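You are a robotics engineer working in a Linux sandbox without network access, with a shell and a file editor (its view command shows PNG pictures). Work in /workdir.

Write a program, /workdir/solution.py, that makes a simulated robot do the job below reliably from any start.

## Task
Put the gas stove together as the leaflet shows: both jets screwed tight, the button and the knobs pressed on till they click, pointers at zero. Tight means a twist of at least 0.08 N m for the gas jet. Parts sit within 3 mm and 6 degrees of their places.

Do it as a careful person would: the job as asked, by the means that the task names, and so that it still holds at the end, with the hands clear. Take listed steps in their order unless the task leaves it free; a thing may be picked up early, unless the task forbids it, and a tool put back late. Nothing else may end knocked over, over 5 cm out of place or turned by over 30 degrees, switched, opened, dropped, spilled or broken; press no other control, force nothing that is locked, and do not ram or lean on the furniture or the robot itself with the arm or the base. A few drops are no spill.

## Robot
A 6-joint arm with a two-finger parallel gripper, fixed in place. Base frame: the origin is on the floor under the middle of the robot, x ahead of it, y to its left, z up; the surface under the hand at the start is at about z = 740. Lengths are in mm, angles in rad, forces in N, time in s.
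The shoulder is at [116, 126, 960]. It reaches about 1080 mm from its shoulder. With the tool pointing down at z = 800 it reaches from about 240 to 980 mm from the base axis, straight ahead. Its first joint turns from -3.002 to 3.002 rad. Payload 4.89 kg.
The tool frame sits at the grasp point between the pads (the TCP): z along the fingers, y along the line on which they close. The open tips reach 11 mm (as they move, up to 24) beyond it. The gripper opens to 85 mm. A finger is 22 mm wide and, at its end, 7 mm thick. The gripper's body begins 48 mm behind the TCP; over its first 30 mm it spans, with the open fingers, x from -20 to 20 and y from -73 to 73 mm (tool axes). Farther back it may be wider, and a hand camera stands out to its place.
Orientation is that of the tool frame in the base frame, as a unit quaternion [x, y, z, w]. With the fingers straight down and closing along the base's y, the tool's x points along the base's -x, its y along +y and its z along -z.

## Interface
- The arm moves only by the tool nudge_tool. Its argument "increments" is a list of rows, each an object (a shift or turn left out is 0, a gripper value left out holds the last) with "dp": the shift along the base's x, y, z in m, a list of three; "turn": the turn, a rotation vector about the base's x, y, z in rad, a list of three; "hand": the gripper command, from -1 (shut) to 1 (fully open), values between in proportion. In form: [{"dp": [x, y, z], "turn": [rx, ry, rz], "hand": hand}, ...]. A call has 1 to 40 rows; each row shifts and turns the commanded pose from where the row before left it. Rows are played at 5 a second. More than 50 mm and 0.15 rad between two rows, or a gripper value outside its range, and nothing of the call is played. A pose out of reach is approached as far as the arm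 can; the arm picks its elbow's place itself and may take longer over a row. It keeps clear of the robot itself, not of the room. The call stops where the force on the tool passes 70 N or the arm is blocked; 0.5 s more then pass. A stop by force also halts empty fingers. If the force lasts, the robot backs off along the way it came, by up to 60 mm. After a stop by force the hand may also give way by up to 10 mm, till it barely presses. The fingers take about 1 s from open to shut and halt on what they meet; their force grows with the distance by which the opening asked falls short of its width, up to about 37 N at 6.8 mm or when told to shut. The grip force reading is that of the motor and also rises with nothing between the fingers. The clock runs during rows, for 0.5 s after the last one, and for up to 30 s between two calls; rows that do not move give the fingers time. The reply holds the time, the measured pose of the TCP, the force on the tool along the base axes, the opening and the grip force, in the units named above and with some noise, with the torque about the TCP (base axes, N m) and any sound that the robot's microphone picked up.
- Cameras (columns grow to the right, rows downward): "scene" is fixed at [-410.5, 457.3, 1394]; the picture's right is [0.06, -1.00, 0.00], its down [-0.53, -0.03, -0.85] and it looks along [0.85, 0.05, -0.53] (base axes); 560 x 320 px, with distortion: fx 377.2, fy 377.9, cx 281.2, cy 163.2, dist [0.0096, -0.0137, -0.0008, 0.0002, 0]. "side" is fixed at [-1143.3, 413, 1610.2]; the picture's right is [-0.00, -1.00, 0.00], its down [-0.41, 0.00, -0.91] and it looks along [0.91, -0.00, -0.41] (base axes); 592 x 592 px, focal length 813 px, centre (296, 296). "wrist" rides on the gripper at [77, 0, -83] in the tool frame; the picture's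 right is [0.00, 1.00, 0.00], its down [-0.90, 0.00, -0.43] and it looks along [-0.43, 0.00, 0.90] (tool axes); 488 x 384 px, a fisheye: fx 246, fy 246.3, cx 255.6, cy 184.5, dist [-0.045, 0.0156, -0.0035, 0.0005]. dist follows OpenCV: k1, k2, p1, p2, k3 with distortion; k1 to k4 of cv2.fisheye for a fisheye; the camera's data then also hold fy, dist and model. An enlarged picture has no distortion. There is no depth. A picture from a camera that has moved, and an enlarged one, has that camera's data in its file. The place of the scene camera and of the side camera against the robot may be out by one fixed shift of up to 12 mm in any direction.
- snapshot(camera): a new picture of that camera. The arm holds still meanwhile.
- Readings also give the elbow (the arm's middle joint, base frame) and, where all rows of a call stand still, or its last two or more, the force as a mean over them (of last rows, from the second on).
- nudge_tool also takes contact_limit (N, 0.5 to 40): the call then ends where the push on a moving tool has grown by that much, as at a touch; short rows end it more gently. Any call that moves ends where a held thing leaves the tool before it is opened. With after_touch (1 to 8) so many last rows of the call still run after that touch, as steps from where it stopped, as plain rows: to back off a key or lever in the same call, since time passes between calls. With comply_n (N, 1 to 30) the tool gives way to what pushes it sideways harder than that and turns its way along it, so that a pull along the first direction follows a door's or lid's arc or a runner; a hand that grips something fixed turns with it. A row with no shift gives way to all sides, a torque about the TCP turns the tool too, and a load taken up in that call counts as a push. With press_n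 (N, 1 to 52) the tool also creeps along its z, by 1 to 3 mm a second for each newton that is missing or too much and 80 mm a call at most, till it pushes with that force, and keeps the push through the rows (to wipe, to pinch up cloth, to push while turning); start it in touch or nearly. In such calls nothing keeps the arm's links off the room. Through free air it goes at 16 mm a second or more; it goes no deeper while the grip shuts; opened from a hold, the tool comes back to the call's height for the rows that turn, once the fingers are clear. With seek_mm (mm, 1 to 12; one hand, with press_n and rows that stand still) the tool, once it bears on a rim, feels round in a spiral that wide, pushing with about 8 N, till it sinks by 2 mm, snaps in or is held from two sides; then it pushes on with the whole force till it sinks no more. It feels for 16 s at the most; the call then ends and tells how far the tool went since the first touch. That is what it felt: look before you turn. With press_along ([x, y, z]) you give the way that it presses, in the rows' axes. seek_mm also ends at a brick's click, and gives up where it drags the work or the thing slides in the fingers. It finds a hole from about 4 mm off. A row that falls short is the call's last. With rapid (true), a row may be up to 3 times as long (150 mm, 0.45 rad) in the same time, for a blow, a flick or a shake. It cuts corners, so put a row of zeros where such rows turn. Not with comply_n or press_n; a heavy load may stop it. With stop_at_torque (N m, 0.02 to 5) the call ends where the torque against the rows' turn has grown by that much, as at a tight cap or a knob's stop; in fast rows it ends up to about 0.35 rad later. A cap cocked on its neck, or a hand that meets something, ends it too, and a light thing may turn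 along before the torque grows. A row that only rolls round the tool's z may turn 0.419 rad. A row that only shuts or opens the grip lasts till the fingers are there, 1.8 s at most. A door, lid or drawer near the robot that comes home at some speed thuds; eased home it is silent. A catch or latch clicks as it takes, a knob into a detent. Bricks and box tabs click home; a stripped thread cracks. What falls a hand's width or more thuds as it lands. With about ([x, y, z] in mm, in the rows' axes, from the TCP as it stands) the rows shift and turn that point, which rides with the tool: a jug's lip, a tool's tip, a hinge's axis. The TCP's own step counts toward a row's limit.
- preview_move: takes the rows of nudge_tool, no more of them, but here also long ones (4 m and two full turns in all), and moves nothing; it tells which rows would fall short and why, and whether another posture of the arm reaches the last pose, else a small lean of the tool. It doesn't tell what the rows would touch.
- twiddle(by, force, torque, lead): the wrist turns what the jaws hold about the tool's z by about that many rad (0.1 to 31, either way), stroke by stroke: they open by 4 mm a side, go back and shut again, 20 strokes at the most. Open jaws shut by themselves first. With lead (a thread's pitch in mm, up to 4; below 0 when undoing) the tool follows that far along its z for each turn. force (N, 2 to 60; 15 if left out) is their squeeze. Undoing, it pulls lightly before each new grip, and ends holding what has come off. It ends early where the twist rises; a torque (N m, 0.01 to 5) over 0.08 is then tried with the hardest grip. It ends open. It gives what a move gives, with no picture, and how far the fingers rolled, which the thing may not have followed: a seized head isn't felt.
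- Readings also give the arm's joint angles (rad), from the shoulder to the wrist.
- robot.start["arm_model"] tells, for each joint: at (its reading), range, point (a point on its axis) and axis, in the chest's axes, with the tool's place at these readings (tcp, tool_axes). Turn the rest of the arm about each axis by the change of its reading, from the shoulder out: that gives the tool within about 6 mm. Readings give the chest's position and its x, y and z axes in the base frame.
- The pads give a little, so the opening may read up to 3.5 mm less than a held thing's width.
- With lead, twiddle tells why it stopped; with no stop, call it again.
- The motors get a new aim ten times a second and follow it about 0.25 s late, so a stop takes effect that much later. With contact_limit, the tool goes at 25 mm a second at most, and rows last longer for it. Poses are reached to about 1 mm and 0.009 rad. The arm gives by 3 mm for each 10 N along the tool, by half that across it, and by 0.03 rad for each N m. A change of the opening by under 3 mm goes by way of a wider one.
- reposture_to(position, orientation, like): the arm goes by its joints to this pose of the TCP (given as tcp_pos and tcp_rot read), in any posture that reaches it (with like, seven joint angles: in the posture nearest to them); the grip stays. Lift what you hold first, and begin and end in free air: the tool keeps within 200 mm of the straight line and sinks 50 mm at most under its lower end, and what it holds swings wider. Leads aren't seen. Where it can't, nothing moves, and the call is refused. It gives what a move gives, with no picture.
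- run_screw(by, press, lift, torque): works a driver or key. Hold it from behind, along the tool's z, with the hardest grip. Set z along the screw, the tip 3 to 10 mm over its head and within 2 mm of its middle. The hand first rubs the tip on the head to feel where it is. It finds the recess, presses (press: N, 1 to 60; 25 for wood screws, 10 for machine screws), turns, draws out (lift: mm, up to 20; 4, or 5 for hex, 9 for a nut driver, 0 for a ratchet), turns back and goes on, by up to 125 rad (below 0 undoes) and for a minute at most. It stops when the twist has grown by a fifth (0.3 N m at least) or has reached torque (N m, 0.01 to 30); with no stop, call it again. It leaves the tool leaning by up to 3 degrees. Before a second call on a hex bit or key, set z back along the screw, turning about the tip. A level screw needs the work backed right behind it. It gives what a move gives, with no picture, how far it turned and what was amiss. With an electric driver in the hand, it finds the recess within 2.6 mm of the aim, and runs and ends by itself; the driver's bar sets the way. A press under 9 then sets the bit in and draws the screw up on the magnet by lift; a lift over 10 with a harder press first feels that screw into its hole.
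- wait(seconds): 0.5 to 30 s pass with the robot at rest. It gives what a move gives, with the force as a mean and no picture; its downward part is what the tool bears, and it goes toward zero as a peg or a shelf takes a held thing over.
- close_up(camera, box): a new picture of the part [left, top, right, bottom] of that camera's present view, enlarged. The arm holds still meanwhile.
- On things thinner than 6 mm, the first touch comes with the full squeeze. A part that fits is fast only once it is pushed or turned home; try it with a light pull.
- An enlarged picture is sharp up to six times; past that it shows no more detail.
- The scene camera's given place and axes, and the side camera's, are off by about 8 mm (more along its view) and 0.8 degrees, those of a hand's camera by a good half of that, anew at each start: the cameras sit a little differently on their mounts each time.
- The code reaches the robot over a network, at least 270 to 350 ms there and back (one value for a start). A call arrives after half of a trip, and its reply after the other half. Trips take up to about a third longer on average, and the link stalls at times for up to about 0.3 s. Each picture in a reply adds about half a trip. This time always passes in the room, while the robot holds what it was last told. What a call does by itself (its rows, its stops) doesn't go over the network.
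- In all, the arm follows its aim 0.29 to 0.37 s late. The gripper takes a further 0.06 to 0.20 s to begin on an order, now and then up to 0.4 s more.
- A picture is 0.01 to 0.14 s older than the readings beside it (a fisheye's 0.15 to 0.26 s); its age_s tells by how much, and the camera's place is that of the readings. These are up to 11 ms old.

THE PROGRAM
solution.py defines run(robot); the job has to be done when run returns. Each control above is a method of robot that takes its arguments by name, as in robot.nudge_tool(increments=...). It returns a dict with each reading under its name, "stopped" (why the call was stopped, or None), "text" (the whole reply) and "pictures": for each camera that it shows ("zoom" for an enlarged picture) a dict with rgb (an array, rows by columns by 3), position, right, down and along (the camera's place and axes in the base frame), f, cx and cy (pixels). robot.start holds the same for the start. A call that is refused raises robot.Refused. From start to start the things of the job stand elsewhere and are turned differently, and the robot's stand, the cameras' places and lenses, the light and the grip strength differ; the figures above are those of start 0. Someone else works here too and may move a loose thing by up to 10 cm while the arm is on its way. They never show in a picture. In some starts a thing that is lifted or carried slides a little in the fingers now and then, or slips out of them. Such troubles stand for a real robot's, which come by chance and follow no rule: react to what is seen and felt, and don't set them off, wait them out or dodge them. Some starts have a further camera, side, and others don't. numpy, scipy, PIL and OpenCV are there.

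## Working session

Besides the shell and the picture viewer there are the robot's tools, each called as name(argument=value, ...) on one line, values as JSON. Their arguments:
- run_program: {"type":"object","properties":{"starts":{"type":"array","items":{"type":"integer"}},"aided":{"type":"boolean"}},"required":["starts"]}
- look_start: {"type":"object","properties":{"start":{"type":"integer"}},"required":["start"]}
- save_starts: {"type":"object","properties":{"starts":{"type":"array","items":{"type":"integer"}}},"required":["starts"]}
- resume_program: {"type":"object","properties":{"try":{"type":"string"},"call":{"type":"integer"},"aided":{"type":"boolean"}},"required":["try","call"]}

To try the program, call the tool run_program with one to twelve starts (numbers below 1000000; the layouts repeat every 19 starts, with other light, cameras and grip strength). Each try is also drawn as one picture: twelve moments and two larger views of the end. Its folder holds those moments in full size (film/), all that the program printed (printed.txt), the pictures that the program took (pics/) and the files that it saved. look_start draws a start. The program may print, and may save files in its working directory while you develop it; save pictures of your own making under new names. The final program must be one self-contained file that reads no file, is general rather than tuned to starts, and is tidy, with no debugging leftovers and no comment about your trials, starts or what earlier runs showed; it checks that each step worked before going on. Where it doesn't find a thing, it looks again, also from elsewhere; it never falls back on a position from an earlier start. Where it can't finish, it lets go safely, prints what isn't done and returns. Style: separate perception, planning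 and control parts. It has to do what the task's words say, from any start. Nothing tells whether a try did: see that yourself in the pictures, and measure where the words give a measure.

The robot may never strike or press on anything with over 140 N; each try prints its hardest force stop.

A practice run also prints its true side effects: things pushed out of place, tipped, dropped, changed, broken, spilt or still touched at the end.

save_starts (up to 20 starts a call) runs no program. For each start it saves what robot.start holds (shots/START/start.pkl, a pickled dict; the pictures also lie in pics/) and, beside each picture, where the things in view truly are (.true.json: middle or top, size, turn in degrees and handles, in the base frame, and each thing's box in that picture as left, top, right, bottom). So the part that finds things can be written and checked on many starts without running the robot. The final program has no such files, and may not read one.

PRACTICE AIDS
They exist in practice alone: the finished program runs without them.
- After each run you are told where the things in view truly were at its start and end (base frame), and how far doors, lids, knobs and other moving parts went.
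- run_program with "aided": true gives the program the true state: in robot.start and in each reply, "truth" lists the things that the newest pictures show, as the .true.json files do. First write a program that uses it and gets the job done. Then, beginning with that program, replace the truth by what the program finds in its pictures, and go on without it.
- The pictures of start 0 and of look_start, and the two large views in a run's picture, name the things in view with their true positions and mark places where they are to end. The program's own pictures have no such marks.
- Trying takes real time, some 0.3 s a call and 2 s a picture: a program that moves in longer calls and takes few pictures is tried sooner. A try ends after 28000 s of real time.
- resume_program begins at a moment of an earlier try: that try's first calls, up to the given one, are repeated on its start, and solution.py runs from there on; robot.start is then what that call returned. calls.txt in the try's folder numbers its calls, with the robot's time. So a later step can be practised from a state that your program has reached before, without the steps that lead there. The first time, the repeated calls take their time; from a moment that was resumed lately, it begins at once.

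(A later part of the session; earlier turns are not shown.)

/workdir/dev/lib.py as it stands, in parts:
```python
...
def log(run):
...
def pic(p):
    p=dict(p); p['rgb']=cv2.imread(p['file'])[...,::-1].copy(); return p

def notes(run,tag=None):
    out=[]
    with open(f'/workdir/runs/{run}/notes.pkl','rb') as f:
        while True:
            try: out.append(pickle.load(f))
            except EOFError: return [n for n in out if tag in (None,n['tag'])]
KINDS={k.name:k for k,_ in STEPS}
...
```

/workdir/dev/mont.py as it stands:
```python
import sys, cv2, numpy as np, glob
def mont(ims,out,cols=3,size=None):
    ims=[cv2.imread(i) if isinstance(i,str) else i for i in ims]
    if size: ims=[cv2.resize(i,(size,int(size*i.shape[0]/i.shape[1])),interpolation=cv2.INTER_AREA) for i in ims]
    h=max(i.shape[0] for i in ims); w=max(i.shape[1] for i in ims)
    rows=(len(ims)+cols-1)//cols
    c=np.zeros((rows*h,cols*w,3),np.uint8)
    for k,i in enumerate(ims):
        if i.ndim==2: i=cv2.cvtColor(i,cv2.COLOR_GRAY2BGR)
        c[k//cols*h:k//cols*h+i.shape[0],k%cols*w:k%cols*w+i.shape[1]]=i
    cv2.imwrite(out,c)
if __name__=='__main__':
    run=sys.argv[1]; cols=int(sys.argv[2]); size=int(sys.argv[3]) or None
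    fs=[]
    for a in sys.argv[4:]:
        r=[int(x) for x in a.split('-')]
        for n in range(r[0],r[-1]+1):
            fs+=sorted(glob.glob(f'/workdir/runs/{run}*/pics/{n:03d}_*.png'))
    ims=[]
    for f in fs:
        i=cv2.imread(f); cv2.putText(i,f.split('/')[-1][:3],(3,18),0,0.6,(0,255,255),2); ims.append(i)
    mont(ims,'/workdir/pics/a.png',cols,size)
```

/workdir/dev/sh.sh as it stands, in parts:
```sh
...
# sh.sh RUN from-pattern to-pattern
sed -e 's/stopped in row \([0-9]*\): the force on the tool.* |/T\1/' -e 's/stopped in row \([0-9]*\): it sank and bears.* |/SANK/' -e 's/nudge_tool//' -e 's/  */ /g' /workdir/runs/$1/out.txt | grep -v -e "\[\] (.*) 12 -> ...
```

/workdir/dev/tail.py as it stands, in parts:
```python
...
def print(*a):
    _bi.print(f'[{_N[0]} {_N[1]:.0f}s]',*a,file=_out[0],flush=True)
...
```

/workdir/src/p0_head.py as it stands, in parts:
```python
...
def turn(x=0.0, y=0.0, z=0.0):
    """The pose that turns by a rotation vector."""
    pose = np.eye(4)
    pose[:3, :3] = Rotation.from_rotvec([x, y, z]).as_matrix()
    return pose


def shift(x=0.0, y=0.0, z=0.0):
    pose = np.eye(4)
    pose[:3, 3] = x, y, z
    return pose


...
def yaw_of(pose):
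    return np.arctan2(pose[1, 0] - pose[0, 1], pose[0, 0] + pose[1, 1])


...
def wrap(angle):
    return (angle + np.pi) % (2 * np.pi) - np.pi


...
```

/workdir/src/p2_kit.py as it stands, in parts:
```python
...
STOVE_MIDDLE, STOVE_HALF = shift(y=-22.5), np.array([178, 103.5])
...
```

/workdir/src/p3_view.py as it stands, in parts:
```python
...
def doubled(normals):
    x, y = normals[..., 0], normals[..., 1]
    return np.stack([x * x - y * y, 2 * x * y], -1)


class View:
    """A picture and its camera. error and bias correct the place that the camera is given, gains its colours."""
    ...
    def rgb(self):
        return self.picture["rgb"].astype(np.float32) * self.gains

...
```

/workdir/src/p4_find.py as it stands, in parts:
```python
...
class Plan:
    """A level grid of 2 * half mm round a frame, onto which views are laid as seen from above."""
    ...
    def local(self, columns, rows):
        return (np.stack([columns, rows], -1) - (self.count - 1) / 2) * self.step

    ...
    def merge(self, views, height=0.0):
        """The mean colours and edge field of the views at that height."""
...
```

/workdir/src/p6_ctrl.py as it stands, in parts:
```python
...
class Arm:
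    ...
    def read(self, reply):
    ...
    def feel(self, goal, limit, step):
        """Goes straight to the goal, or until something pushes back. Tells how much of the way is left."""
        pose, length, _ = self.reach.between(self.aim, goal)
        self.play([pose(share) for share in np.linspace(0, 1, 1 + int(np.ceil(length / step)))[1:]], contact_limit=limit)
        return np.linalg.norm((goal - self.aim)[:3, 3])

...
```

```bash
cd /workdir; sed -n '/^class World/,/def inside_rims/p' src/p5_plan.py | head -36; awk '/^\[528/{f=1} f' runs/031_start30/out.txt | grep -v fit_standing | cut -c1-150 | sed 's/  */ /g' | head -40; cat > /tmp/a.py <<'E'
exec(open('/workdir/dev/lib.py').read())
run='031_start30'; L=log(run); n=notes(run,'take_stock')[0]
print(n['rims'], n['leaflet'])
for c,(nm,k,r) in enumerate(L):
    if 'passed its limit' in (r.get('stopped') or ''): print(c,L[c-1][2]['tcp_pos'],r['tcp_pos'],r['tcp_rot'],r['elbow'],len(k['increments']), (np.array(L[c-1][2]['tcp_pos'])+1000*sum(np.array(x['dp']) for x in k['increments'])).round())
print(L[503][2]['text'][:900])
E
python3 /tmp/a.py; ls runs/031_start30/film
```

```text
class World:
    """What is known of the scene, and the choices that depend on it."""
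    reach: Reach
    table: np.ndarray = None        # on the table under the stove, x away from the robot
    stove: np.ndarray = None
    leaflet: tuple = None
    rims: list = field(default_factory=list)
    racks: list = field(default_factory=list)
    loose: list = field(default_factory=list)
    seated: list = field(default_factory=list)      # kinds and places on the stove
    failed: list = field(default_factory=list)      # poses of the tool that did not work in the present step

    def home(self, kind, place):
        return self.stove @ place @ shift(z=kind.seat)

    def note_racks(self):
        racks = [block(part.pose, (92, 20.5), 0, 22) for part in self.loose if part.kind in BARS]
        self.racks = racks + [old for old in self.racks if all(np.hypot(*(old - new)[:2]) > 15 for new in racks)]

    def stove_block(self):
        return block(self.stove @ STOVE_MIDDLE, STOVE_HALF, 0, 0)

    def leaflet_blocks(self):
        if self.leaflet is None:
            return []
        frame, half, run = self.leaflet
        return [block(frame @ shift(y=run * height + 40), (half, 40), 0, height + 10) for height in range(0, 310, 20)]

    def blocks(self, but=None, without=None):
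        """All obstacles, leaving out those whose middle is under the pose but, and the part without."""
        blocks = [one for part in self.loose if part is not without for one in part_blocks(part)]
        for kind, place in self.seated:
            home = self.home(kind, place)
            blocks += hollow_dish_blocks(home) if kind is DISH else part_blocks(Part(kind, home))
        blocks += [block(self.stove @ at, (9.3, 6.3), 0, 12) for at in SOCKETS]
        blocks += [block(self.stove @ at, (0, 0), 11, 24) for at in (LEFT, RIGHT)]
[528 1488s] take_stock -> None 6 parts, strays [lower pan bar@(1018.7 -564.0 746.2 y126.5 t0.0)]
[529 1497s] nudge_tool {} z 1079.1 F [-0.5, 1.9, -1.2] w 85.4 | stopped in row 21: the force on the tool passed its limit at 111 N (th | 
[529 1497s] a move ended early: stopped in row 21: the force on the tool passed its limit at 111 N (the readings are from after the stop); the command
[530 1500s] == put_on lower pan bar (90.0 0.0 0.0 y45.0 t0.0)
[530 1500s] == overview 
[554 1538s] take_stock -> None 6 parts, strays [lower pan bar@(1019.6 -563.5 746.2 y125.3 t0.0)]
[555 1548s] nudge_tool {} z 1082.2 F [-17.5, 2.8, 1.7] w 84.7 | stopped in row 21: the force on the tool passed its limit at 94 N (the | 
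[555 1548s] a move ended early: stopped in row 21: the force on the tool passed its limit at 94 N (the readings are from after the stop); the commande
[556 1550s] == put_on lower pan bar (90.0 0.0 0.0 y45.0 t0.0)
[556 1550s] == overview 
[580 1589s] take_stock -> None 6 parts, strays [lower pan bar@(1016.9 -564.2 746.2 y122.5 t0.0)]
[581 1598s] nudge_tool {} z 1118.9 F [-0.5, -0.1, -0.1] w 85.3 | stopped in row 18: the force on the tool passed its limit at 70 N (the | 
[581 1598s] a move ended early: stopped in row 18: the force on the tool passed its limit at 70 N (the readings are from after the stop); the commande
[583 1602s] not done: lower pan bar, upper pan bar, upper pan bar, button, knob, knob
[(array([-0.00616877,  0.99998097,  0.        ]), np.float64(540.5169255187096)), (array([-0.99998097, -0.00616877,  0.        ]), np.float64(-198.99753482619292)), (array([ 0.00616877, -0.99998097,  0.        ]), np.float64(539.4830744812906))] (array([[ -0.01271784,   0.99991912,   0.        , 797.3077624 ],
       [ -0.99991912,  -0.01271784,   0.        ,  75.97213304],
       [  0.        ,   0.        ,   1.        , 740.23513892],
       [  0.        ,   0.        ,   0.        ,   1.        ]]), np.float64(217.31718067567317), np.float64(0.5738108201904789))
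00_0s.png
01_39s.png
02_77s.png
03_126s.png
04_188s.png
05_327s.png
06_518s.png
07_720s.png
08_1005s.png
09_1184s.png
10_1386s.png
11_1603s.pngTraceback (most recent call last):
  File "/tmp/a.py", line 5, in <module>
    if 'passed its limit' in (r.get('stopped') or ''): print(c,L[c-1][2]['tcp_pos'],r['tcp_pos'],r['tcp_rot'],r['elbow'],len(k['increments']), (np.array(L[c-1][2]['tcp_pos'])+1000*sum(np.array(x['dp']) for x in k['increments'])).round())
                                                               ~~~~~~~~~^^^^^^^^^^^
KeyError: 'tcp_pos'
```

View /workdir/runs/031_start30/film.png

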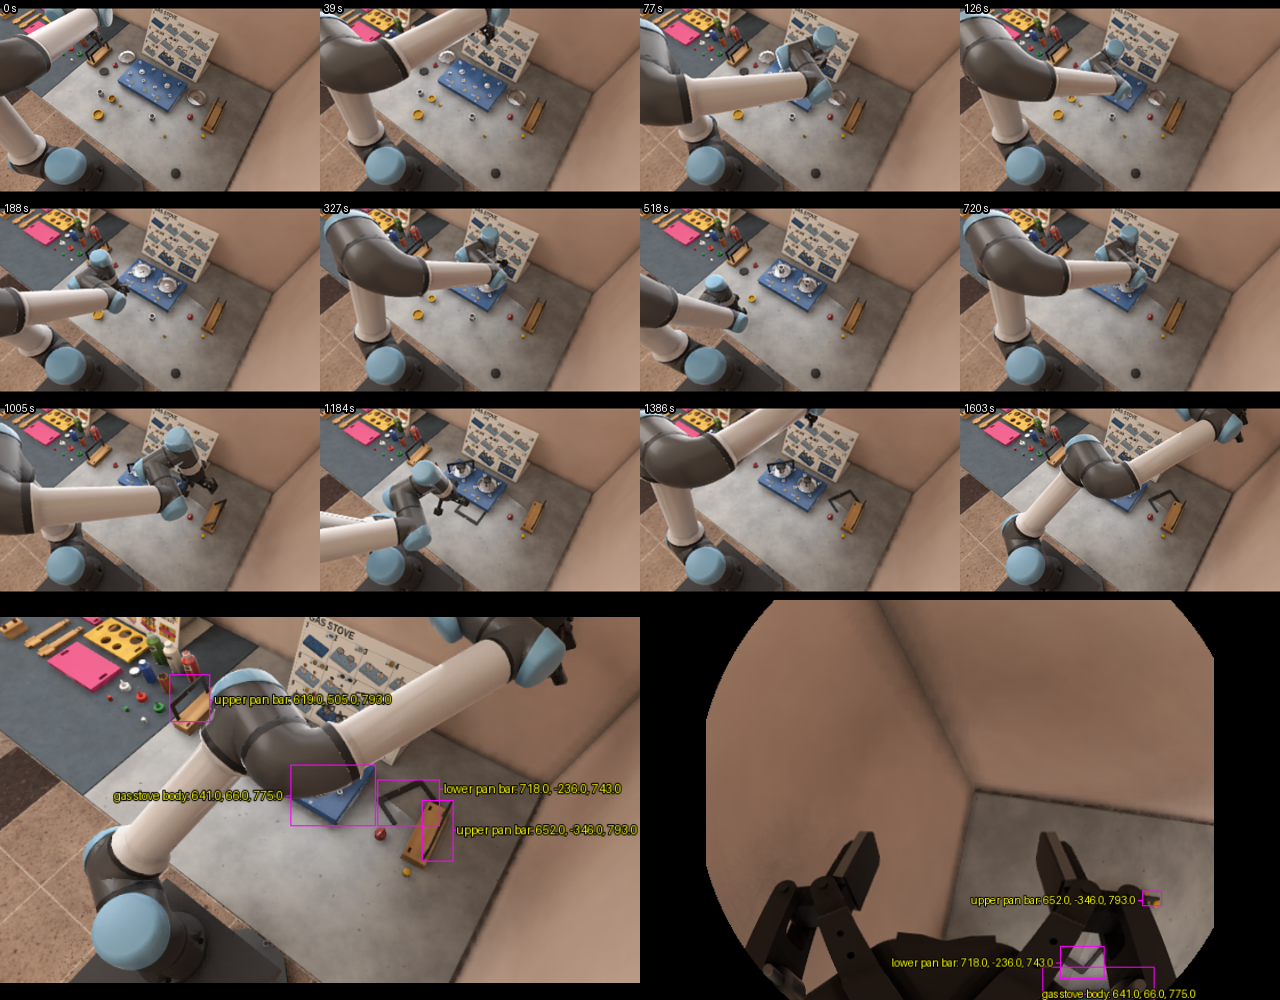

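```bash
cd /workdir; for s in 25 26 29 54; do echo "## $s"; awk '/put_on lower/{f=1} /put_on button/{f=0} f' runs/031_start$s/out.txt | grep -v -e " 12 -> " -e odd_spots -e overview -e is_home -e take_stock | sed -e 's/  */ /g' -e 's/ [0-9]*s\]/]/' -e 's/nudge_tool //' -e 's/stopped in //' -e 's/: the force on the tool.*//' -e 's/pan bar//' -e "s/'//g" -e 's/contact_limit/cl/' -e 's/\[\] ([^)]*)//' -e 's/, /,/g' | cut -c1-110 | head -${N:-62}; done | head -150
```

```text
## 25
[253] == put_on lower  (-90.0 0.0 0.0 y45.0 t0.0)
[255] fit_standing lower   10 -> [(694.4 397.8 746.1 y174.5 t0.0) 0.88] 
[259] take -> None w 6.0 tool (693.8 398.1 881.0 y-5.3 t0.0)
[264] {cl: 3} z 902.8 F [0.8,0.4,-2.8] w 6.0 | row 9
[265] {press_n: 4,comply_n: 1} z 893.9 F [0.0,0.8,-2.1] w 6.0 | | 
[265] insert -> None feet [[-74.2,-0.3,2.8],[73.8,-0.3,2.6]]
[266] {press_n: 8,comply_n: 1} z 891.2 F [-1.9,0.6,7.3] w 6.0 | | 
[266] seat -> True over 0.1
[276] fit_seated lower   -> [(628.6 106.5 785.7 y-48.6 t3.3) 0.69] 
[276] == put_on lower  (90.0 0.0 0.0 y45.0 t0.0)
[278] fit_standing lower   10 -> [(595.5 -397.8 746.1 y0.6 t0.0) 0.88] 
[283] take -> None w 6.1 tool (594.1 -399.0 880.5 y0.5 t0.2)
[290] {cl: 3} z 891.0 F [-0.2,0.0,-1.4] w 6.1 | row 18
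[290] insert -> None feet [[-74.3,0.7,0.6],[73.7,0.4,0.2]]
[290] seat -> True over 0.6
[299] fit_seated lower   -> [(617.0 -73.6 785.6 y-48.6 t3.3) 0.70] 
[299] == put_on upper  (-90.0 0.0 0.0 y-45.0 t0.0)
[301] fit_standing upper   10 -> [(698.5 437.7 746.1 y174.6 t0.0) 0.79] 
[308] take -> None w 5.8 tool (738.5 433.4 880.7 y174.5 t0.1)
[311] fit_lean (628.6 106.2 786.1 y131.3 t0.0) -> [4,4 0.62] 
[314] {cl: 3} z 917.0 F [-0.5,1.2,-0.8] w 5.8 | row 4
[315] {press_n: 4,comply_n: 1} z 915.6 F [-0.1,-0.5,1.3] w 5.8 | | 
[315] insert -> None feet [[-72.7,-0.2,27.4],[75.1,-0.5,19.4]]
[316] {press_n: 8,comply_n: 1} z 912.7 F [-0.7,-0.1,2.8] w 5.8 | | 
[316] seat -> False over 23.7
[319] fit_lean (628.6 106.2 786.1 y131.3 t0.0) -> [4,4 0.64] 
[322] {cl: 3} z 917.6 F [0.5,0.1,-1.2] w 5.8 | row 4
[323] {press_n: 4,comply_n: 1} z 916.5 F [-1.0,-0.1,1.3] w 5.8 | | 
[323] insert -> None feet [[-73.1,0.5,28.9],[74.6,0.7,18.8]]
[324] {press_n: 8,comply_n: 1} z 913.1 F [-1.5,-1.9,4.6] w 5.8 | | 
[324] seat -> False over 24.6
[324] the upper  does not go home
[325] == set_down 
[327] {cl: 3} z 852.4 F [0.1,-0.4,-1.0] w 5.8 | row 24
[329] {cl: 2} z 854.8 F [-0.3,0.9,-1.8] w 5.8 | row 38
[330] {cl: 3} z 852.4 F [-0.6,-0.6,-0.7] w 5.8 | row 4
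[332] == put_on upper  (-90.0 0.0 0.0 y-45.0 t0.0)
[338] fallen upper  near [587,-163,816] -> [585,-165,787] t0 q0.62 no truth 21s
[347] take -> None w 6.1 tool (564.4 -164.1 884.4 y-3.6 t0.7)
[350] fit_lean (628.6 106.2 786.1 y131.3 t0.0) -> [4,4 0.72] 
[352] {cl: 3} z 900.2 F [0.0,-0.1,-1.5] w 6.1 | row 14
[353] {press_n: 4,comply_n: 1} z 899.9 F [-1.2,0.3,2.7] w 6.1 | | 
[353] insert -> None feet [[-73.4,0.4,13.6],[74.3,0.1,3.5]]
[354] {press_n: 8,comply_n: 1} z 899.9 F [0.2,-0.9,4.4] w 6.1 | | 
[354] seat -> False over 13.5
[358] fit_lean (628.6 106.2 786.1 y131.3 t0.0) -> [5,5 0.68] 
[361] {cl: 3} z 894.8 F [0.9,0.4,-3.0] w 6.1 | row 18
[362] {press_n: 4,comply_n: 1} z 892.8 F [-1.9,-1.9,2.4] w 6.1 | | 
[363] {press_n: 4,comply_n: 1} z 889.8 F [-0.1,-0.8,0.1] w 6.1 | | 
[363] insert -> None feet [[-74.1,0.3,-0.4],[73.9,0.3,-0.4]]
[363] seat -> True over -0.4
[372] fit_seated upper   -> [(627.9 106.2 785.6 y-138.6 t0.2) 0.66] 
[372] == put_on upper  (90.0 0.0 0.0 y-45.0 t0.0)
[374] fit_standing upper   10 -> [(595.9 -438.0 746.1 y-179.5 t0.0) 0.88] 
[379] take -> None w 6.0 tool (576.4 -437.3 880.6 y0.5 t0.2)
[382] fit_lean (617.0 -73.5 786.1 y-48.7 t0.0) -> [-5,-5 0.75] 
[385] {cl: 3} z 906.4 F [-0.2,-0.5,-2.2] w 6.0 | row 9
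[386] {press_n: 4,comply_n: 1} z 897.3 F [1.9,0.7,-1.0] w 6.0 | | 
[387] {press_n: 4,comply_n: 1} z 891.3 F [0.1,-1.0,-0.5] w 6.0 | | 
[387] insert -> None feet [[-74.8,-1.0,-0.2],[73.2,-0.6,-0.2]]
[387] seat -> True over -0.2
[396] fit_seated upper   -> [(617.7 -73.4 785.4 y-138.6 t0.5) 0.64] 
## 26
[235] == put_on lower  (-90.0 0.0 0.0 y45.0 t0.0)
[238] fit_standing lower   10 -> [(-342.9 730.6 746.2 y93.7 t0.0) 0.88] 
[243] take -> None w 5.9 tool (-343.9 730.6 881.6 y93.3 t0.2)
[247] {cl: 3} z 891.9 F [0.6,-0.2,-2.7] w 5.9 | row 18
[247] insert -> None feet [[-74.9,0.1,-0.0],[73.1,-0.1,-0.2]]
[247] seat -> True over -0.0
[256] fit_seated lower   -> [(-63.7 638.3 785.7 y50.7 t3.9) 0.67] 
[256] == put_on lower  (90.0 0.0 0.0 y45.0 t0.0)
[259] fit_standing lower   10 -> [(398.1 778.4 746.2 y86.8 t0.0) 0.88] 
[266] take -> None w 6.0 tool (397.9 780.1 881.6 y86.8 t0.2)
[271] {cl: 3} z 892.0 F [0.1,0.2,-0.8] w 6.0 | row 18
[271] insert -> None feet [[-73.5,-0.2,0.4],[74.5,-0.4,0.2]]
[271] seat -> True over 0.4
[281] fit_seated lower   -> [(116.6 655.7 785.8 y50.5 t0.3) 0.69] 
[281] == put_on upper  (-90.0 0.0 0.0 y-45.0 t0.0)
[283] fit_standing upper   10 -> [(-382.5 728.1 746.2 y93.6 t0.0) 0.82] 
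[289] take -> None w 5.7 tool (-379.1 686.8 880.9 y93.7 t0.3)
[292] fit_lean (-63.0 638.0 786.2 y-129.4 t0.0) -> [4,-3 0.64] 
[296] {cl: 3} z 896.3 F [0.8,-0.2,-1.5] w 5.7 | row 13
[297] {press_n: 4,comply_n: 1} z 896.1 F [0.4,-1.0,2.4] w 5.7 | | 
[297] insert -> None feet [[-73.0,0.2,4.1],[74.7,0.1,14.1]]
[298] {press_n: 8,comply_n: 1} z 895.9 F [0.6,-1.3,6.3] w 5.7 | | 
[298] seat -> False over 14.1
[301] fit_lean (-63.0 638.0 786.2 y-129.4 t0.0) -> [6,-5 0.61] 
[304] {cl: 3} z 903.8 F [0.8,0.1,-0.9] w 5.7 | row 9
[305] {press_n: 4,comply_n: 1} z 895.0 F [-1.1,2.2,-0.9] w 5.7 | | 
[305] insert -> None feet [[-73.1,0.2,2.2],[74.2,0.3,16.8]]
[306] {press_n: 8,comply_n: 1} z 892.4 F [-1.4,1.8,6.1] w 5.7 | | 
[306] seat -> False over 12.6
[306] the upper  does not go home
[307] == set_down 
[310] {cl: 3} z 844.7 F [-0.3,0.0,-2.2] w 5.7 | row 27
[312] {cl: 2} z 847.2 F [0.4,-0.5,-2.9] w 5.7 | row 40
[313] {cl: 3} z 845.0 F [-0.2,0.0,-1.3] w 5.7 | row 4
[315] == put_on upper  (-90.0 0.0 0.0 y-45.0 t0.0)
[323] fallen upper  near [126,527,815] -> [130,482,743] t90 q0.76 no truth 19s
[330] fallen upper  near [130,486,803] -> [131,482,743] t90 q0.78 no truth 0s
[340] take -> None w 12.0 tool (63.1 452.3 803.9 y95.1 t42.9)
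[340] == set_down 
[343] {cl: 3} z 810.6 F [-0.3,-0.2,-0.5] w 12.1 | row 28
[345] {cl: 2} z 813.7 F [-0.1,0.1,-1.1] w 12.1 | row 38
[346] {cl: 3} z 812.2 F [0.5,0.8,0.6] w 12.1 | row 4
[354] fallen upper  near [211,640,816] -> [211,639,787] t0 q0.64 no truth 20s
[364] take -> None w 5.8 tool (209.6 659.0 885.1 y-84.4 t0.5)
[368] fit_lean (-63.0 638.0 786.2 y-129.4 t0.0) -> [6,-5 0.71] 
[371] {cl: 3} z 891.6 F [-0.3,-0.2,-1.7] w 5.8 | row 21
[371] insert -> None feet [[-73.5,-0.3,-0.3],[74.5,0.0,0.4]]
[371] seat -> True over 0.4
[381] fit_seated upper   -> [(-63.7 638.1 786.0 y-39.3 t0.5) 0.65] 
[381] == put_on upper  (90.0 0.0 0.0 y-45.0 t0.0)
[384] fit_standing upper   10 -> [(438.2 776.2 746.2 y-93.3 t0.0) 0.89] 
[391] take -> None w 5.8 tool (437.3 757.7 882.1 y86.8 t0.3)
[394] fit_lean (116.1 655.6 786.2 y50.6 t0.0) -> [0,-0 0.76] 
[397] {cl: 3} z 892.8 F [-0.6,0.4,-1.8] w 5.8 | row 18
[398] {press_n: 4,comply_n: 1} z 892.3 F [0.4,-1.0,3.3] w 5.8 | | 
[398] insert -> None feet [[-74.1,0.1,0.2],[73.9,0.4,-0.1]]
[398] seat -> True over 0.2
[408] fit_seated upper   -> [(116.6 655.9 785.7 y-39.4 t0.4) 0.66] 
## 29
[284] == put_on lower  (-90.0 0.0 0.0 y45.0 t0.0)
[286] fit_standing lower   10 -> [(690.0 405.3 745.8 y3.0 t0.0) 0.88] 
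[292] take -> None w 6.0 tool (689.6 406.6 881.0 y2.7 t0.3)
[299] {cl: 3} z 889.7 F [-0.5,-0.2,-2.4] w 6.0 | row 18
[299] insert -> None feet [[-75.1,0.4,0.2],[72.9,-0.0,-0.2]]
[299] seat -> True over 0.2
[309] fit_seated lower   -> [(645.2 120.5 785.5 y-47.4 t4.7) 0.68] 
[309] == put_on lower  (90.0 0.0 0.0 y45.0 t0.0)
[311] fit_standing lower   10 -> [(690.5 -346.9 745.8 y12.6 t0.0) 0.89] 
[317] take -> None w 6.2 tool (689.8 -346.5 880.3 y12.3 t0.1)
[322] {cl: 3} z 890.6 F [0.1,-0.1,-1.9] w 6.2 | row 18
[322] insert -> None feet [[-73.6,-0.7,0.1],[74.4,-0.7,0.1]]
[322] seat -> True over 0.1
[332] fit_seated lower   -> [(637.1 -61.0 785.2 y-47.4 t4.0) 0.69] 
[332] == put_on upper  (-90.0 0.0 0.0 y-45.0 t0.0)
[334] fit_standing upper   10 -> [(688.2 445.2 745.8 y2.9 t0.0) 0.78] 
[340] take -> None w 6.1 tool (647.5 442.6 880.1 y3.2 t0.2)
[343] fit_lean (645.0 119.4 785.8 y132.6 t0.0) -> [-5,-4 0.63] 
[346] {cl: 3} z 890.2 F [-0.6,-0.1,-0.2] w 6.1 | row 21
[346] insert -> None feet [[-73.7,-0.3,-0.3],[74.3,-0.1,0.2]]
[346] seat -> True over 0.2
[355] fit_seated upper   -> [(644.9 120.1 785.2 y-137.3 t0.4) 0.65] 
[355] == put_on upper  (90.0 0.0 0.0 y-45.0 t0.0)
[357] fit_standing upper   10 -> [(698.9 -385.8 745.8 y12.5 t0.0) 0.89] 
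[362] take -> None w 6.1 tool (679.6 -390.0 881.5 y12.4 t0.2)
[365] fit_lean (637.5 -60.4 785.8 y132.6 t0.0) -> [4,3 0.75] 
[368] {cl: 3} z 902.0 F [1.0,-0.5,-1.4] w 6.1 | row 13
```

```bash
cd /workdir; cat src/p2_kit.py | sed -n 1,105p
```

```text
@dataclass(eq=False)
class Kind:
    """A sort of part. Its frame lies in the middle of its underside as it stands upright."""
    name: str
    shape: np.ndarray
    radius: float
    height: float
    face: tuple             # how it shows from above: height, inner radius, colour
    width: float            # what the fingers shut on
    tips: float             # height of the fingertips in the grip
    seat: float             # height of its underside over the stove's top once it is home
    lead: float             # how much higher it stands if it has missed its place
    floor: float = 3.0      # lowest height for the corner of a leaning finger
    grips: tuple = tuple((np.pi * k / 12, 0, 0) for k in range(24))     # yaw, shift along, across
    stances: int = 24       # how many yaws will do on the stove
    half_length: float = 0.0
    cant: float = 0.0       # how far the fingers point inwards when they grip off the middle

    @property
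    def span(self):
        return 2 * (self.radius + self.half_length)

    @property
    def size(self):
        return np.hypot(self.span, self.height)

    def middle(self, pose):
        return apply(pose, self.height / 2 * UP)


def crown(name, radius):
    shape = np.vstack([cylinder(radius, 12, 24), ring(radius - 5.1, 24), ring(radius - 5.3, 11.6, -1)])
    return Kind(name, shape, radius, 24, (24, radius - 5, "yellow"), 2 * radius, 12.5, 37, 8)


def cap(name, radius):
    shape = cylinder(radius - 0.1, 6.5, 12.3)
    return Kind(name, shape, radius, 14, (12, 0, "dark"), 2 * radius, 6.8, 55, 6)


def bar(name, offsets):
    beam = moved(prism(oblong(17, 6), -62, 62, smooth=True), shift(z=86.5) @ turn(y=np.pi / 2))
    legs = [moved(prism(oblong(12, 6), 28, 76, smooth=True), shift(x)) for x in (-70.7, 70.7)]
    grips = tuple((yaw, along, 0) for yaw in (0, np.pi) for along in offsets)
    return Kind(name, np.vstack([beam, *legs]), 3, 95, None, 6, 81, 0, 17,
                grips=grips, stances=2, half_length=74)


DISH = Kind("drip dish",
            np.vstack([ring(54.9, 19), ring(51.8, 19), ring(43, 3), ring(16.2, 3), ring(54.9, 12, 1)]),
            55, 19, (18, 51.5, "grey"), 7.2, 9.5, 0, 17, floor=9.5, cant=0.42,
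            grips=tuple((np.pi * k / 12, 0, side) for k in range(24) for side in (-50.1, 50.1)))
JET = Kind("gas jet",
           np.vstack([prism(polygon(9, 6), 0, 11.8), prism(polygon(5.7, 6), 12, 12), ring(0.8, 16)[::3]]),
           9, 16, (12, 0, "yellow"), 17.5, 3, 17, 7, grips=tuple((np.pi * (k + 0.5) / 6, 0, 0) for k in range(12)))
TUBE = Kind("mixer tube", np.vstack([cylinder(15, 0, 40), ring(12.3, 40), ring(11.3, 39, -1)]),
            15, 40, (40, 11.8, "grey"), 30, 20, 5, 28)
KNOB = Kind("knob", np.vstack([cylinder(15.8, 0, 12.6), prism(oblong(7.4, 30), 25.6, 25.6)]),
            16, 26, (12, 0, "red"), 8, 16, 4, 12, floor=15.5,
            grips=((np.pi / 2, 0, 0), (-np.pi / 2, 0, 0)), stances=1)
BUTTON = Kind("button", cylinder(9.5, 0, 17), 9.5, 19, (18, 0, "yellow"), 19, 5, 4, 12)
LARGE_CROWN, SMALL_CROWN = crown("large flame crown", 29), crown("small flame crown", 22)
LARGE_CAP, SMALL_CAP = cap("large burner cap", 29), cap("small burner cap", 22)
LOWER_BAR, UPPER_BAR = bar("lower pan bar", (0, -20, 20, -40, 40)), bar("upper pan bar", (-20, 20, -40, 40))
BARS = LOWER_BAR, UPPER_BAR
LOOKALIKE = {JET: BUTTON, BUTTON: JET, LOWER_BAR: UPPER_BAR, UPPER_BAR: LOWER_BAR}
BAR_IN_RACK = 6             # height of a racked bar's feet over the table
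BLADE = 8                   # how far a knob's pointer lies from its middle, towards -y

# The stove's frame lies on its top between the burners; the zero marks are towards -y.
STOVE_HEIGHT = 46
STOVE_MIDDLE, STOVE_HALF = shift(y=-22.5), np.array([178, 103.5])
LEFT, RIGHT = shift(-90), shift(90)
SPINDLES = [shift(x, -95) for x in (0, -90, 90)]
SOCKETS = [burner @ turn(z=np.pi * k / 4) @ shift(70.7) for burner in (LEFT, RIGHT) for k in (1, 3, 5, 7)]
STOVE_SHAPE = np.vstack(
    [moved(np.vstack([prism(oblong(18.6, 12.6), 0, 11.9), prism(oblong(13.3, 7.3), 12, 12)]), at)
     for at in SOCKETS]
    + [moved(np.vstack([ring(15.4, 4), ring(10.6, 16.5)]), at) for at in (LEFT, RIGHT)]
    + [moved(ring(6.9, 3.7), at) for at in SPINDLES])

# The leaflet's steps in their order. A knob with no turn in the stove's frame points at zero.
STEPS = [(DISH, LEFT), (DISH, RIGHT), (JET, LEFT), (JET, RIGHT), (TUBE, LEFT), (TUBE, RIGHT),
         (LARGE_CROWN, LEFT), (SMALL_CROWN, RIGHT), (LARGE_CAP, LEFT), (SMALL_CAP, RIGHT),
         (LOWER_BAR, LEFT @ turn(z=np.pi / 4)), (LOWER_BAR, RIGHT @ turn(z=np.pi / 4)),
         (UPPER_BAR, LEFT @ turn(z=-np.pi / 4)), (UPPER_BAR, RIGHT @ turn(z=-np.pi / 4)),
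         (BUTTON, SPINDLES[0]), (KNOB, SPINDLES[1]), (KNOB, SPINDLES[2])]


@dataclass(eq=False)
class Part:
    kind: Kind
    pose: np.ndarray
    sure: bool = False      # told from its lookalike at close range
    stray: bool = False     # it may have fallen and lie anyhow

    @property
    def middle(self):
        return self.kind.middle(self.pose)

    @property
    def upright(self):
        return tilt_of(self.pose) < (0.3 if self.kind in BARS else 0.09)
```

```bash
cd /workdir; cat > /tmp/a.py <<'E'
exec(open('/workdir/dev/lib.py').read())
ims=[]
for run in sorted(os.path.basename(d) for d in glob.glob('runs/028_*')+glob.glob('runs/031_*')):
    if not os.path.exists(f'runs/{run}/notes.pkl') or not notes(run,'take_stock'): continue
    L=log(run); n=notes(run,'take_stock')[0]; eye=n['eye']
    ps=[pic(list(L[c][2]['pictures'].values())[0]) for c in range(1,24) if L[c][2].get('pictures')][:12]
    x,y,z=(n['stove']@STOVE_MIDDLE)[:3,3]; table=shift(x,y,z-46)@turn(z=np.arctan2(y,x))
    views=[View(p,eye[2],eye[1]) for p in ps]
    R=n['rims']; far=-R[1][0]; o=table[:3,3]
    fr=shift(*o)@turn(z=np.arctan2(far[1],far[0]))
    plan=Plan(fr,(600,760),4); rgb,field=plan.merge(views)
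    cells = plan.local(*np.meshgrid(*map(np.arange, plan.count)))
    band=(cells[...,0]>150)&(abs(cells[...,1])>270)&(abs(cells[...,1])<500)
    m=np.bincount((cells[...,0][band]/4).astype(int),field[band]@doubled(np.array([1.,0])))/115
    lf=n['leaflet']
    print(run,'rims',[round(l-nn@o) for nn,l in R],'far',m.argmax()*4+2,'%.2f'%m.max(),'leaflet foot',round(far@(lf[0][:3,3]-o)),'run %.2f'%lf[2],'yaw',round(np.degrees(wrap(yaw_of(lf[0])+np.pi/2-yaw_of(fr)))),'farthest',max(round(far@(q[:3,3]-o)+KINDS[k].span/2) for k,q in n['loose']))
    ims.append(np.rot90(np.uint8(rgb.clip(0,255))[::-1,:,::-1]).copy())
ims+= [0*ims[0]]*(16-len(ims))
cv2.imwrite('pics/a.png',np.vstack([np.hstack(ims[k:k+4]) for k in range(0,16,4)]))
E
python3 /tmp/a.py
```

```text
028_start19 rims [478, 404, 614] far 410 0.88 leaflet foot 180 run 0.57 yaw 0 farthest 176
028_start20 rims [476, 380, 604] far 438 0.83 leaflet foot 207 run 0.57 yaw 1 farthest 254
028_start21 rims [490, 412, 596] far 402 0.76 leaflet foot 178 run 0.57 yaw 1 farthest 256
028_start22 rims [460, 416, 620] far 378 0.75 leaflet foot 182 run 0.57 yaw 1 farthest 172
028_start23 rims [472, 430, 608] far 362 0.77 leaflet foot 153 run 0.57 yaw 0 farthest 161
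028_start24 rims [466, 422, 614] far 390 0.86 leaflet foot 164 run 0.57 yaw 0 farthest 149
028_start36 rims [470, 404, 610] far 386 0.71 leaflet foot 180 run 0.58 yaw 0 farthest 160
031_start25 rims [476, 404, 604] far 402 0.89 leaflet foot 185 run 0.57 yaw 1 farthest 213
031_start26 rims [470, 428, 610] far 386 0.82 leaflet foot 166 run 0.58 yaw -1 farthest 229
031_start27 rims [478, 406, 608] far 402 0.87 leaflet foot 189 run 0.57 yaw 1 farthest 180
031_start28 rims [472, 380, 608] far 434 0.84 leaflet foot 208 run 0.56 yaw 1 farthest 245
031_start29 rims [464, 422, 616] far 382 0.77 leaflet foot 173 run 0.57 yaw -2 farthest 157
031_start30 rims [478, 434, 602] far 370 0.85 leaflet foot 165 run 0.57 yaw -1 farthest 139
031_start31 rims [494, 442, 586] far 350 0.71 leaflet foot 146 run 0.58 yaw 1 farthest 143
031_start54 rims [532, 292, 548] far 498 0.81 leaflet foot 295 run 0.55 yaw 6 farthest 351
```

View /workdir/pics/a.png

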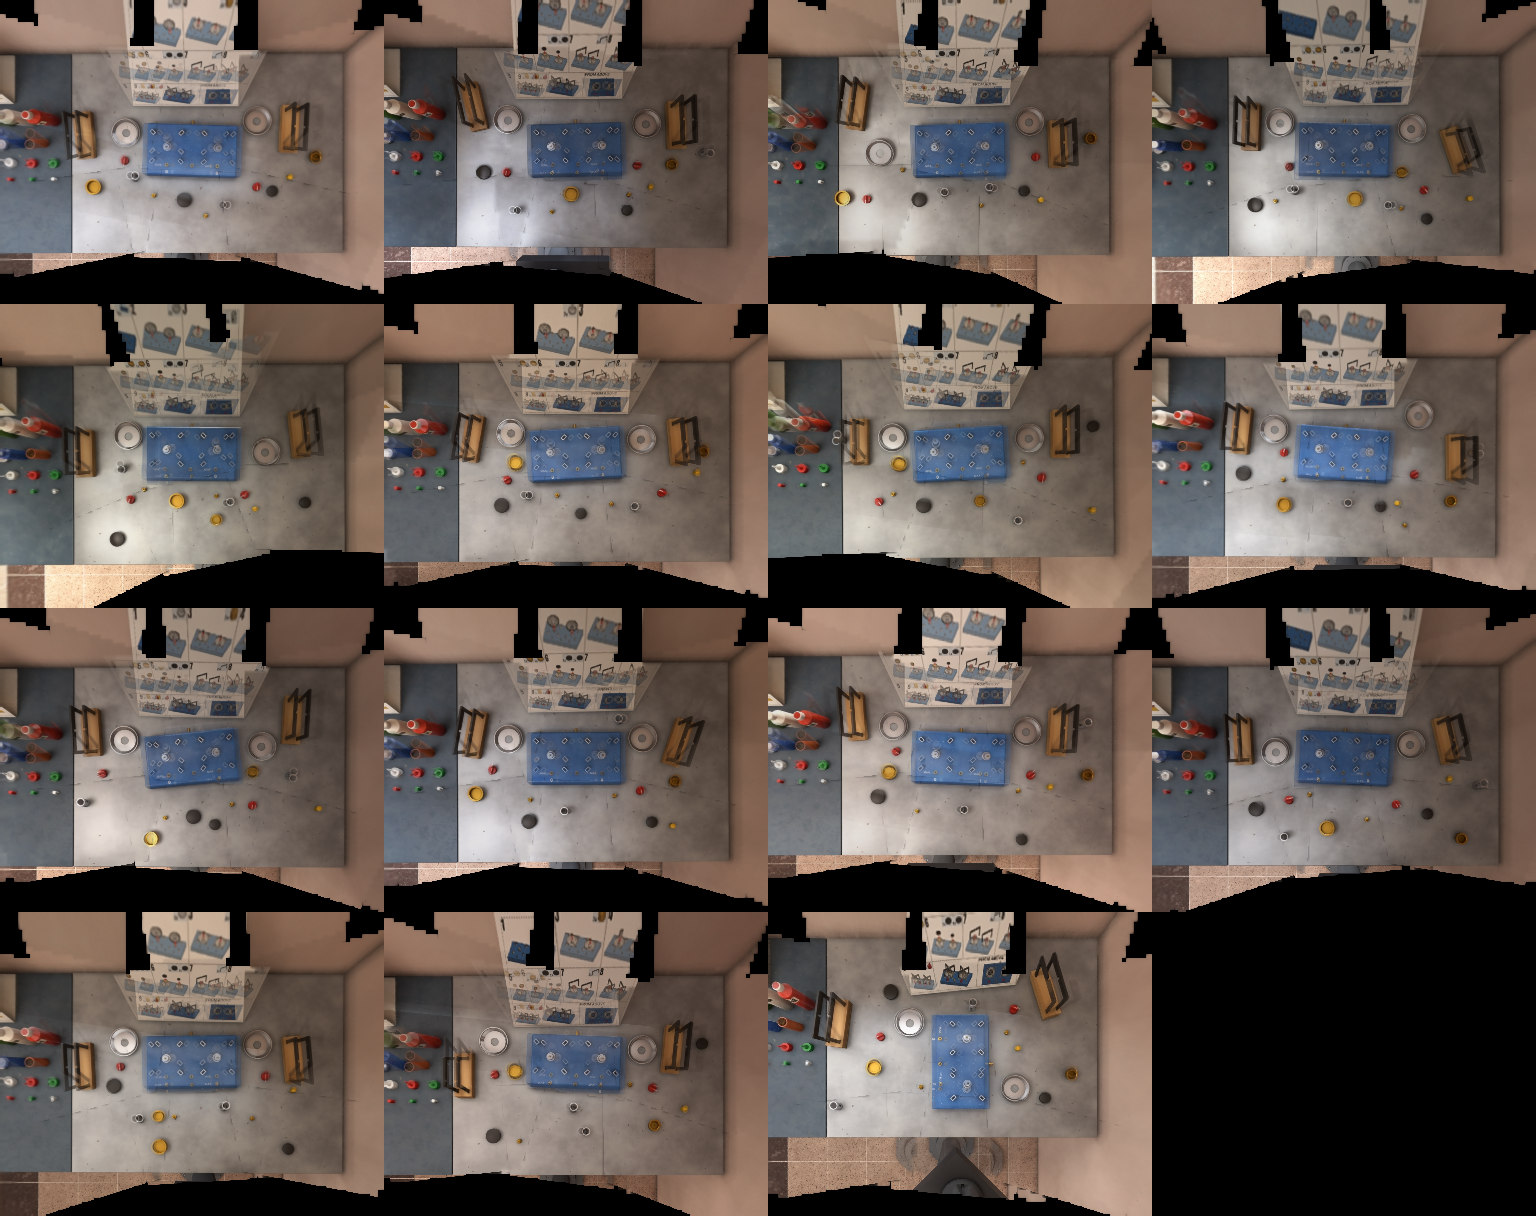

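```bash
cd /workdir; cat > /tmp/a.py <<'E'
exec(open('/workdir/dev/lib.py').read())
run='031_start30'; L=log(run)
for c in list(range(392,398))+list(range(420,429)):
    r=L[c][2]
    if 'tcp_pos' in r: print(c,r['tcp_pos'],Rotation.from_quat(r['tcp_rot']).as_matrix()[:,1:].T.round(2).tolist(),r['wrist_force'],r['wrist_torque'],r['width'],r.get('heard',''))
ims=[pic(list(L[c][2]['pictures'].values())[0])['rgb'][...,::-1] for c in [312]+list(range(374,380))+list(range(428,435)) if L[c][2].get('pictures')]
print(len(ims)); mont(ims[:6],'pics/a.png',3,420)
E
python3 /tmp/a.py; sed -n 1,50p src/p2b_solid.py
```

```text
392 [505.1, -67.3, 911.8] [[1.0, 0.02, 0.0], [-0.01, 0.3, -0.96]] [0.5, -0.2, -2.0] [-0.07, 0.0, 0.01] 5.9 
393 [504.7, -67.3, 850.9] [[1.0, 0.02, 0.0], [-0.01, 0.3, -0.96]] [-0.6, 0.2, -1.8] [-0.07, 0.01, 0.01] 5.9 
394 [506.1, -67.4, 852.2] [[1.0, 0.02, 0.0], [-0.01, 0.3, -0.96]] [-1.0, -0.1, -1.9] [-0.08, 0.0, 0.0] 5.9 
395 [527.3, -67.1, 851.9] [[1.0, 0.02, -0.0], [-0.01, 0.3, -0.96]] [-1.1, -0.7, -1.3] [-0.09, 0.07, 0.01] 5.9 
396 [527.3, -67.0, 850.7] [[1.0, 0.02, 0.0], [-0.01, 0.3, -0.96]] [0.9, -0.1, -1.5] [-0.1, 0.03, 0.0] 5.9 
397 [527.3, -67.0, 851.0] [[1.0, 0.02, -0.0], [-0.01, 0.3, -0.95]] [-0.6, 0.3, 0.1] [-0.03, 0.0, 0.01] 18.3 
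420 [469.4, -99.4, 775.1] [[-0.02, 1.0, -0.0], [0.43, 0.01, -0.9]] [-0.6, -0.4, -4.4] [0.0, 0.14, 0.01] 12.3 
421 [467.9, -98.8, 807.3] [[-0.02, 1.0, -0.0], [0.43, 0.01, -0.9]] [-0.5, 0.1, -1.5] [-0.11, 0.0, 0.03] 12.3 
422 [565.6, -161.5, 866.2] [[1.0, 0.02, 0.0], [-0.02, 0.9, -0.44]] [-0.2, 0.6, -1.7] [-0.04, 0.15, 0.0] 12.3 
423 [565.9, -161.3, 848.1] [[1.0, 0.02, 0.01], [-0.02, 0.9, -0.44]] [-0.8, -1.1, -0.8] [-0.01, -0.02, -0.05] 12.3 
424 [566.1, -161.2, 850.0] [[1.0, 0.02, 0.0], [-0.02, 0.9, -0.44]] [0.2, 0.4, -2.0] [-0.08, 0.13, -0.03] 12.3 
425 [566.4, -138.1, 850.8] [[1.0, 0.02, 0.0], [-0.02, 0.9, -0.44]] [0.3, -1.0, -2.1] [-0.07, 0.12, -0.09] 12.3 
426 [566.2, -137.9, 849.0] [[1.0, 0.02, 0.01], [-0.02, 0.9, -0.44]] [0.6, -1.1, 0.1] [0.02, 0.08, 0.02] 12.3 
427 [566.7, -137.6, 848.9] [[1.0, 0.02, 0.0], [-0.02, 0.9, -0.44]] [0.2, 0.6, 0.1] [0.03, 0.01, 0.05] 24.4 
428 [567.5, -168.3, 864.6] [[1.0, 0.02, 0.0], [-0.02, 0.9, -0.44]] [0.6, 0.5, 0.1] [0.02, -0.01, 0.01] 24.4 
6


@dataclass
class Solid:
    """A part as it shows from all sides, and the ways to take it wherever it has fallen."""
    colour: str
    profile: list           # of its turned body
    holds: list             # frames (the fingers shut along their y) with the width there
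    details: tuple = ()     # further edges
    period: float = 0.0     # the turn about its axis after which it looks the same; 0 if it is round

    @cached_property
    def shape(self):
        return np.vstack([lathe(self.profile), *self.details] if self.profile else self.details)


def girdle(height, width):
    return [(turn(z=np.pi * k / 12) @ shift(z=height), width) for k in range(24)]


def crown_solid(r):
    profile = [(0, 0), (10.7, 0), (10.7, 9), (r - 3, 9), (r, 12), (r, 24), (r - 5.2, 24), (r - 5.2, 11.6), (0, 11.6)]
    return Solid("yellow", profile, girdle(18, 2 * r))


def cap_solid(r):
    return Solid("dark", [(0, 0), (r - 6.8, 0), (r - 6.3, 6.5), (r, 6.5), (r, 12.3), (0, 14)], girdle(9.4, 2 * r))


def bar_solid(notch_on_top):
    lower, upper = [(-3.5, 78), (-3.5, 86.5), (3.5, 86.5), (3.5, 78)], [(3.5, 95), (3.5, 86.5), (-3.5, 86.5), (-3.5, 95)]
    outline = [(-76.7, 0), (-64.7, 0), (-64.7, 78), *lower * (not notch_on_top), (64.7, 78), (64.7, 0), (76.7, 0),
               (76.7, 91), (73, 95), *upper * notch_on_top, (-73, 95), (-76.7, 91)]
    holds = [(turn(z=yaw) @ shift(x, 0, 87), 6) for yaw in (0, np.pi) for x in (-40, -20, 20, 40)]
    holds += [(turn(z=yaw) @ shift(0, y, 63), 12) for yaw in (-np.pi / 2, np.pi / 2) for y in (-70.7, 70.7)]
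    holds += [(shift(x, 0, 86.5) @ turn(x=roll), 17) for roll in (-np.pi / 2, np.pi / 2) for x in (-20, 20)]
    return Solid("dark", [], holds, [moved(slab(outline, -3, 3, outline=True), turn(x=np.pi / 2))], np.pi)


SOLIDS = {
    DISH: Solid("grey", [(16.2, 0), (45, 0), (54.9, 12), (54.9, 19), (51.8, 19), (51.8, 13), (43, 3), (16.2, 3)],
                [(turn(z=yaw) @ shift(0, 1.05 * side, 15) @ turn(x=-DISH.cant * np.sign(side)), DISH.width)
                 for yaw, _, side in DISH.grips]),
    JET: Solid("yellow", [(0, 12), (5.2, 12), (2.6, 16), (0, 16)], girdle(6, 17), [slab(polygon(9, 6), 0, 12)], np.pi / 3),
    TUBE: Solid("grey", [(12, 0), (15, 0), (15, 40), (12, 40)], girdle(20, 30)),
    KNOB: Solid("red", [(3.7, 0), (15.9, 0), (15.9, 12.3), (0, 12.3), (0, 8), (3.7, 8)], girdle(6.5, 32),
                [slab(oblong(7, 28.6), 9, 25.2, outline=True)], np.pi),
    BUTTON: Solid("yellow", [(3.7, 0), (9.5, 0), (9.5, 17), (8, 19), (0, 19), (0, 8), (3.7, 8)], girdle(9, 19)),
    LARGE_CROWN: crown_solid(29), SMALL_CROWN: crown_solid(22), LARGE_CAP: cap_solid(29), SMALL_CAP: cap_solid(22),
    LOWER_BAR: bar_solid(True), UPPER_BAR: bar_solid(False)}
```

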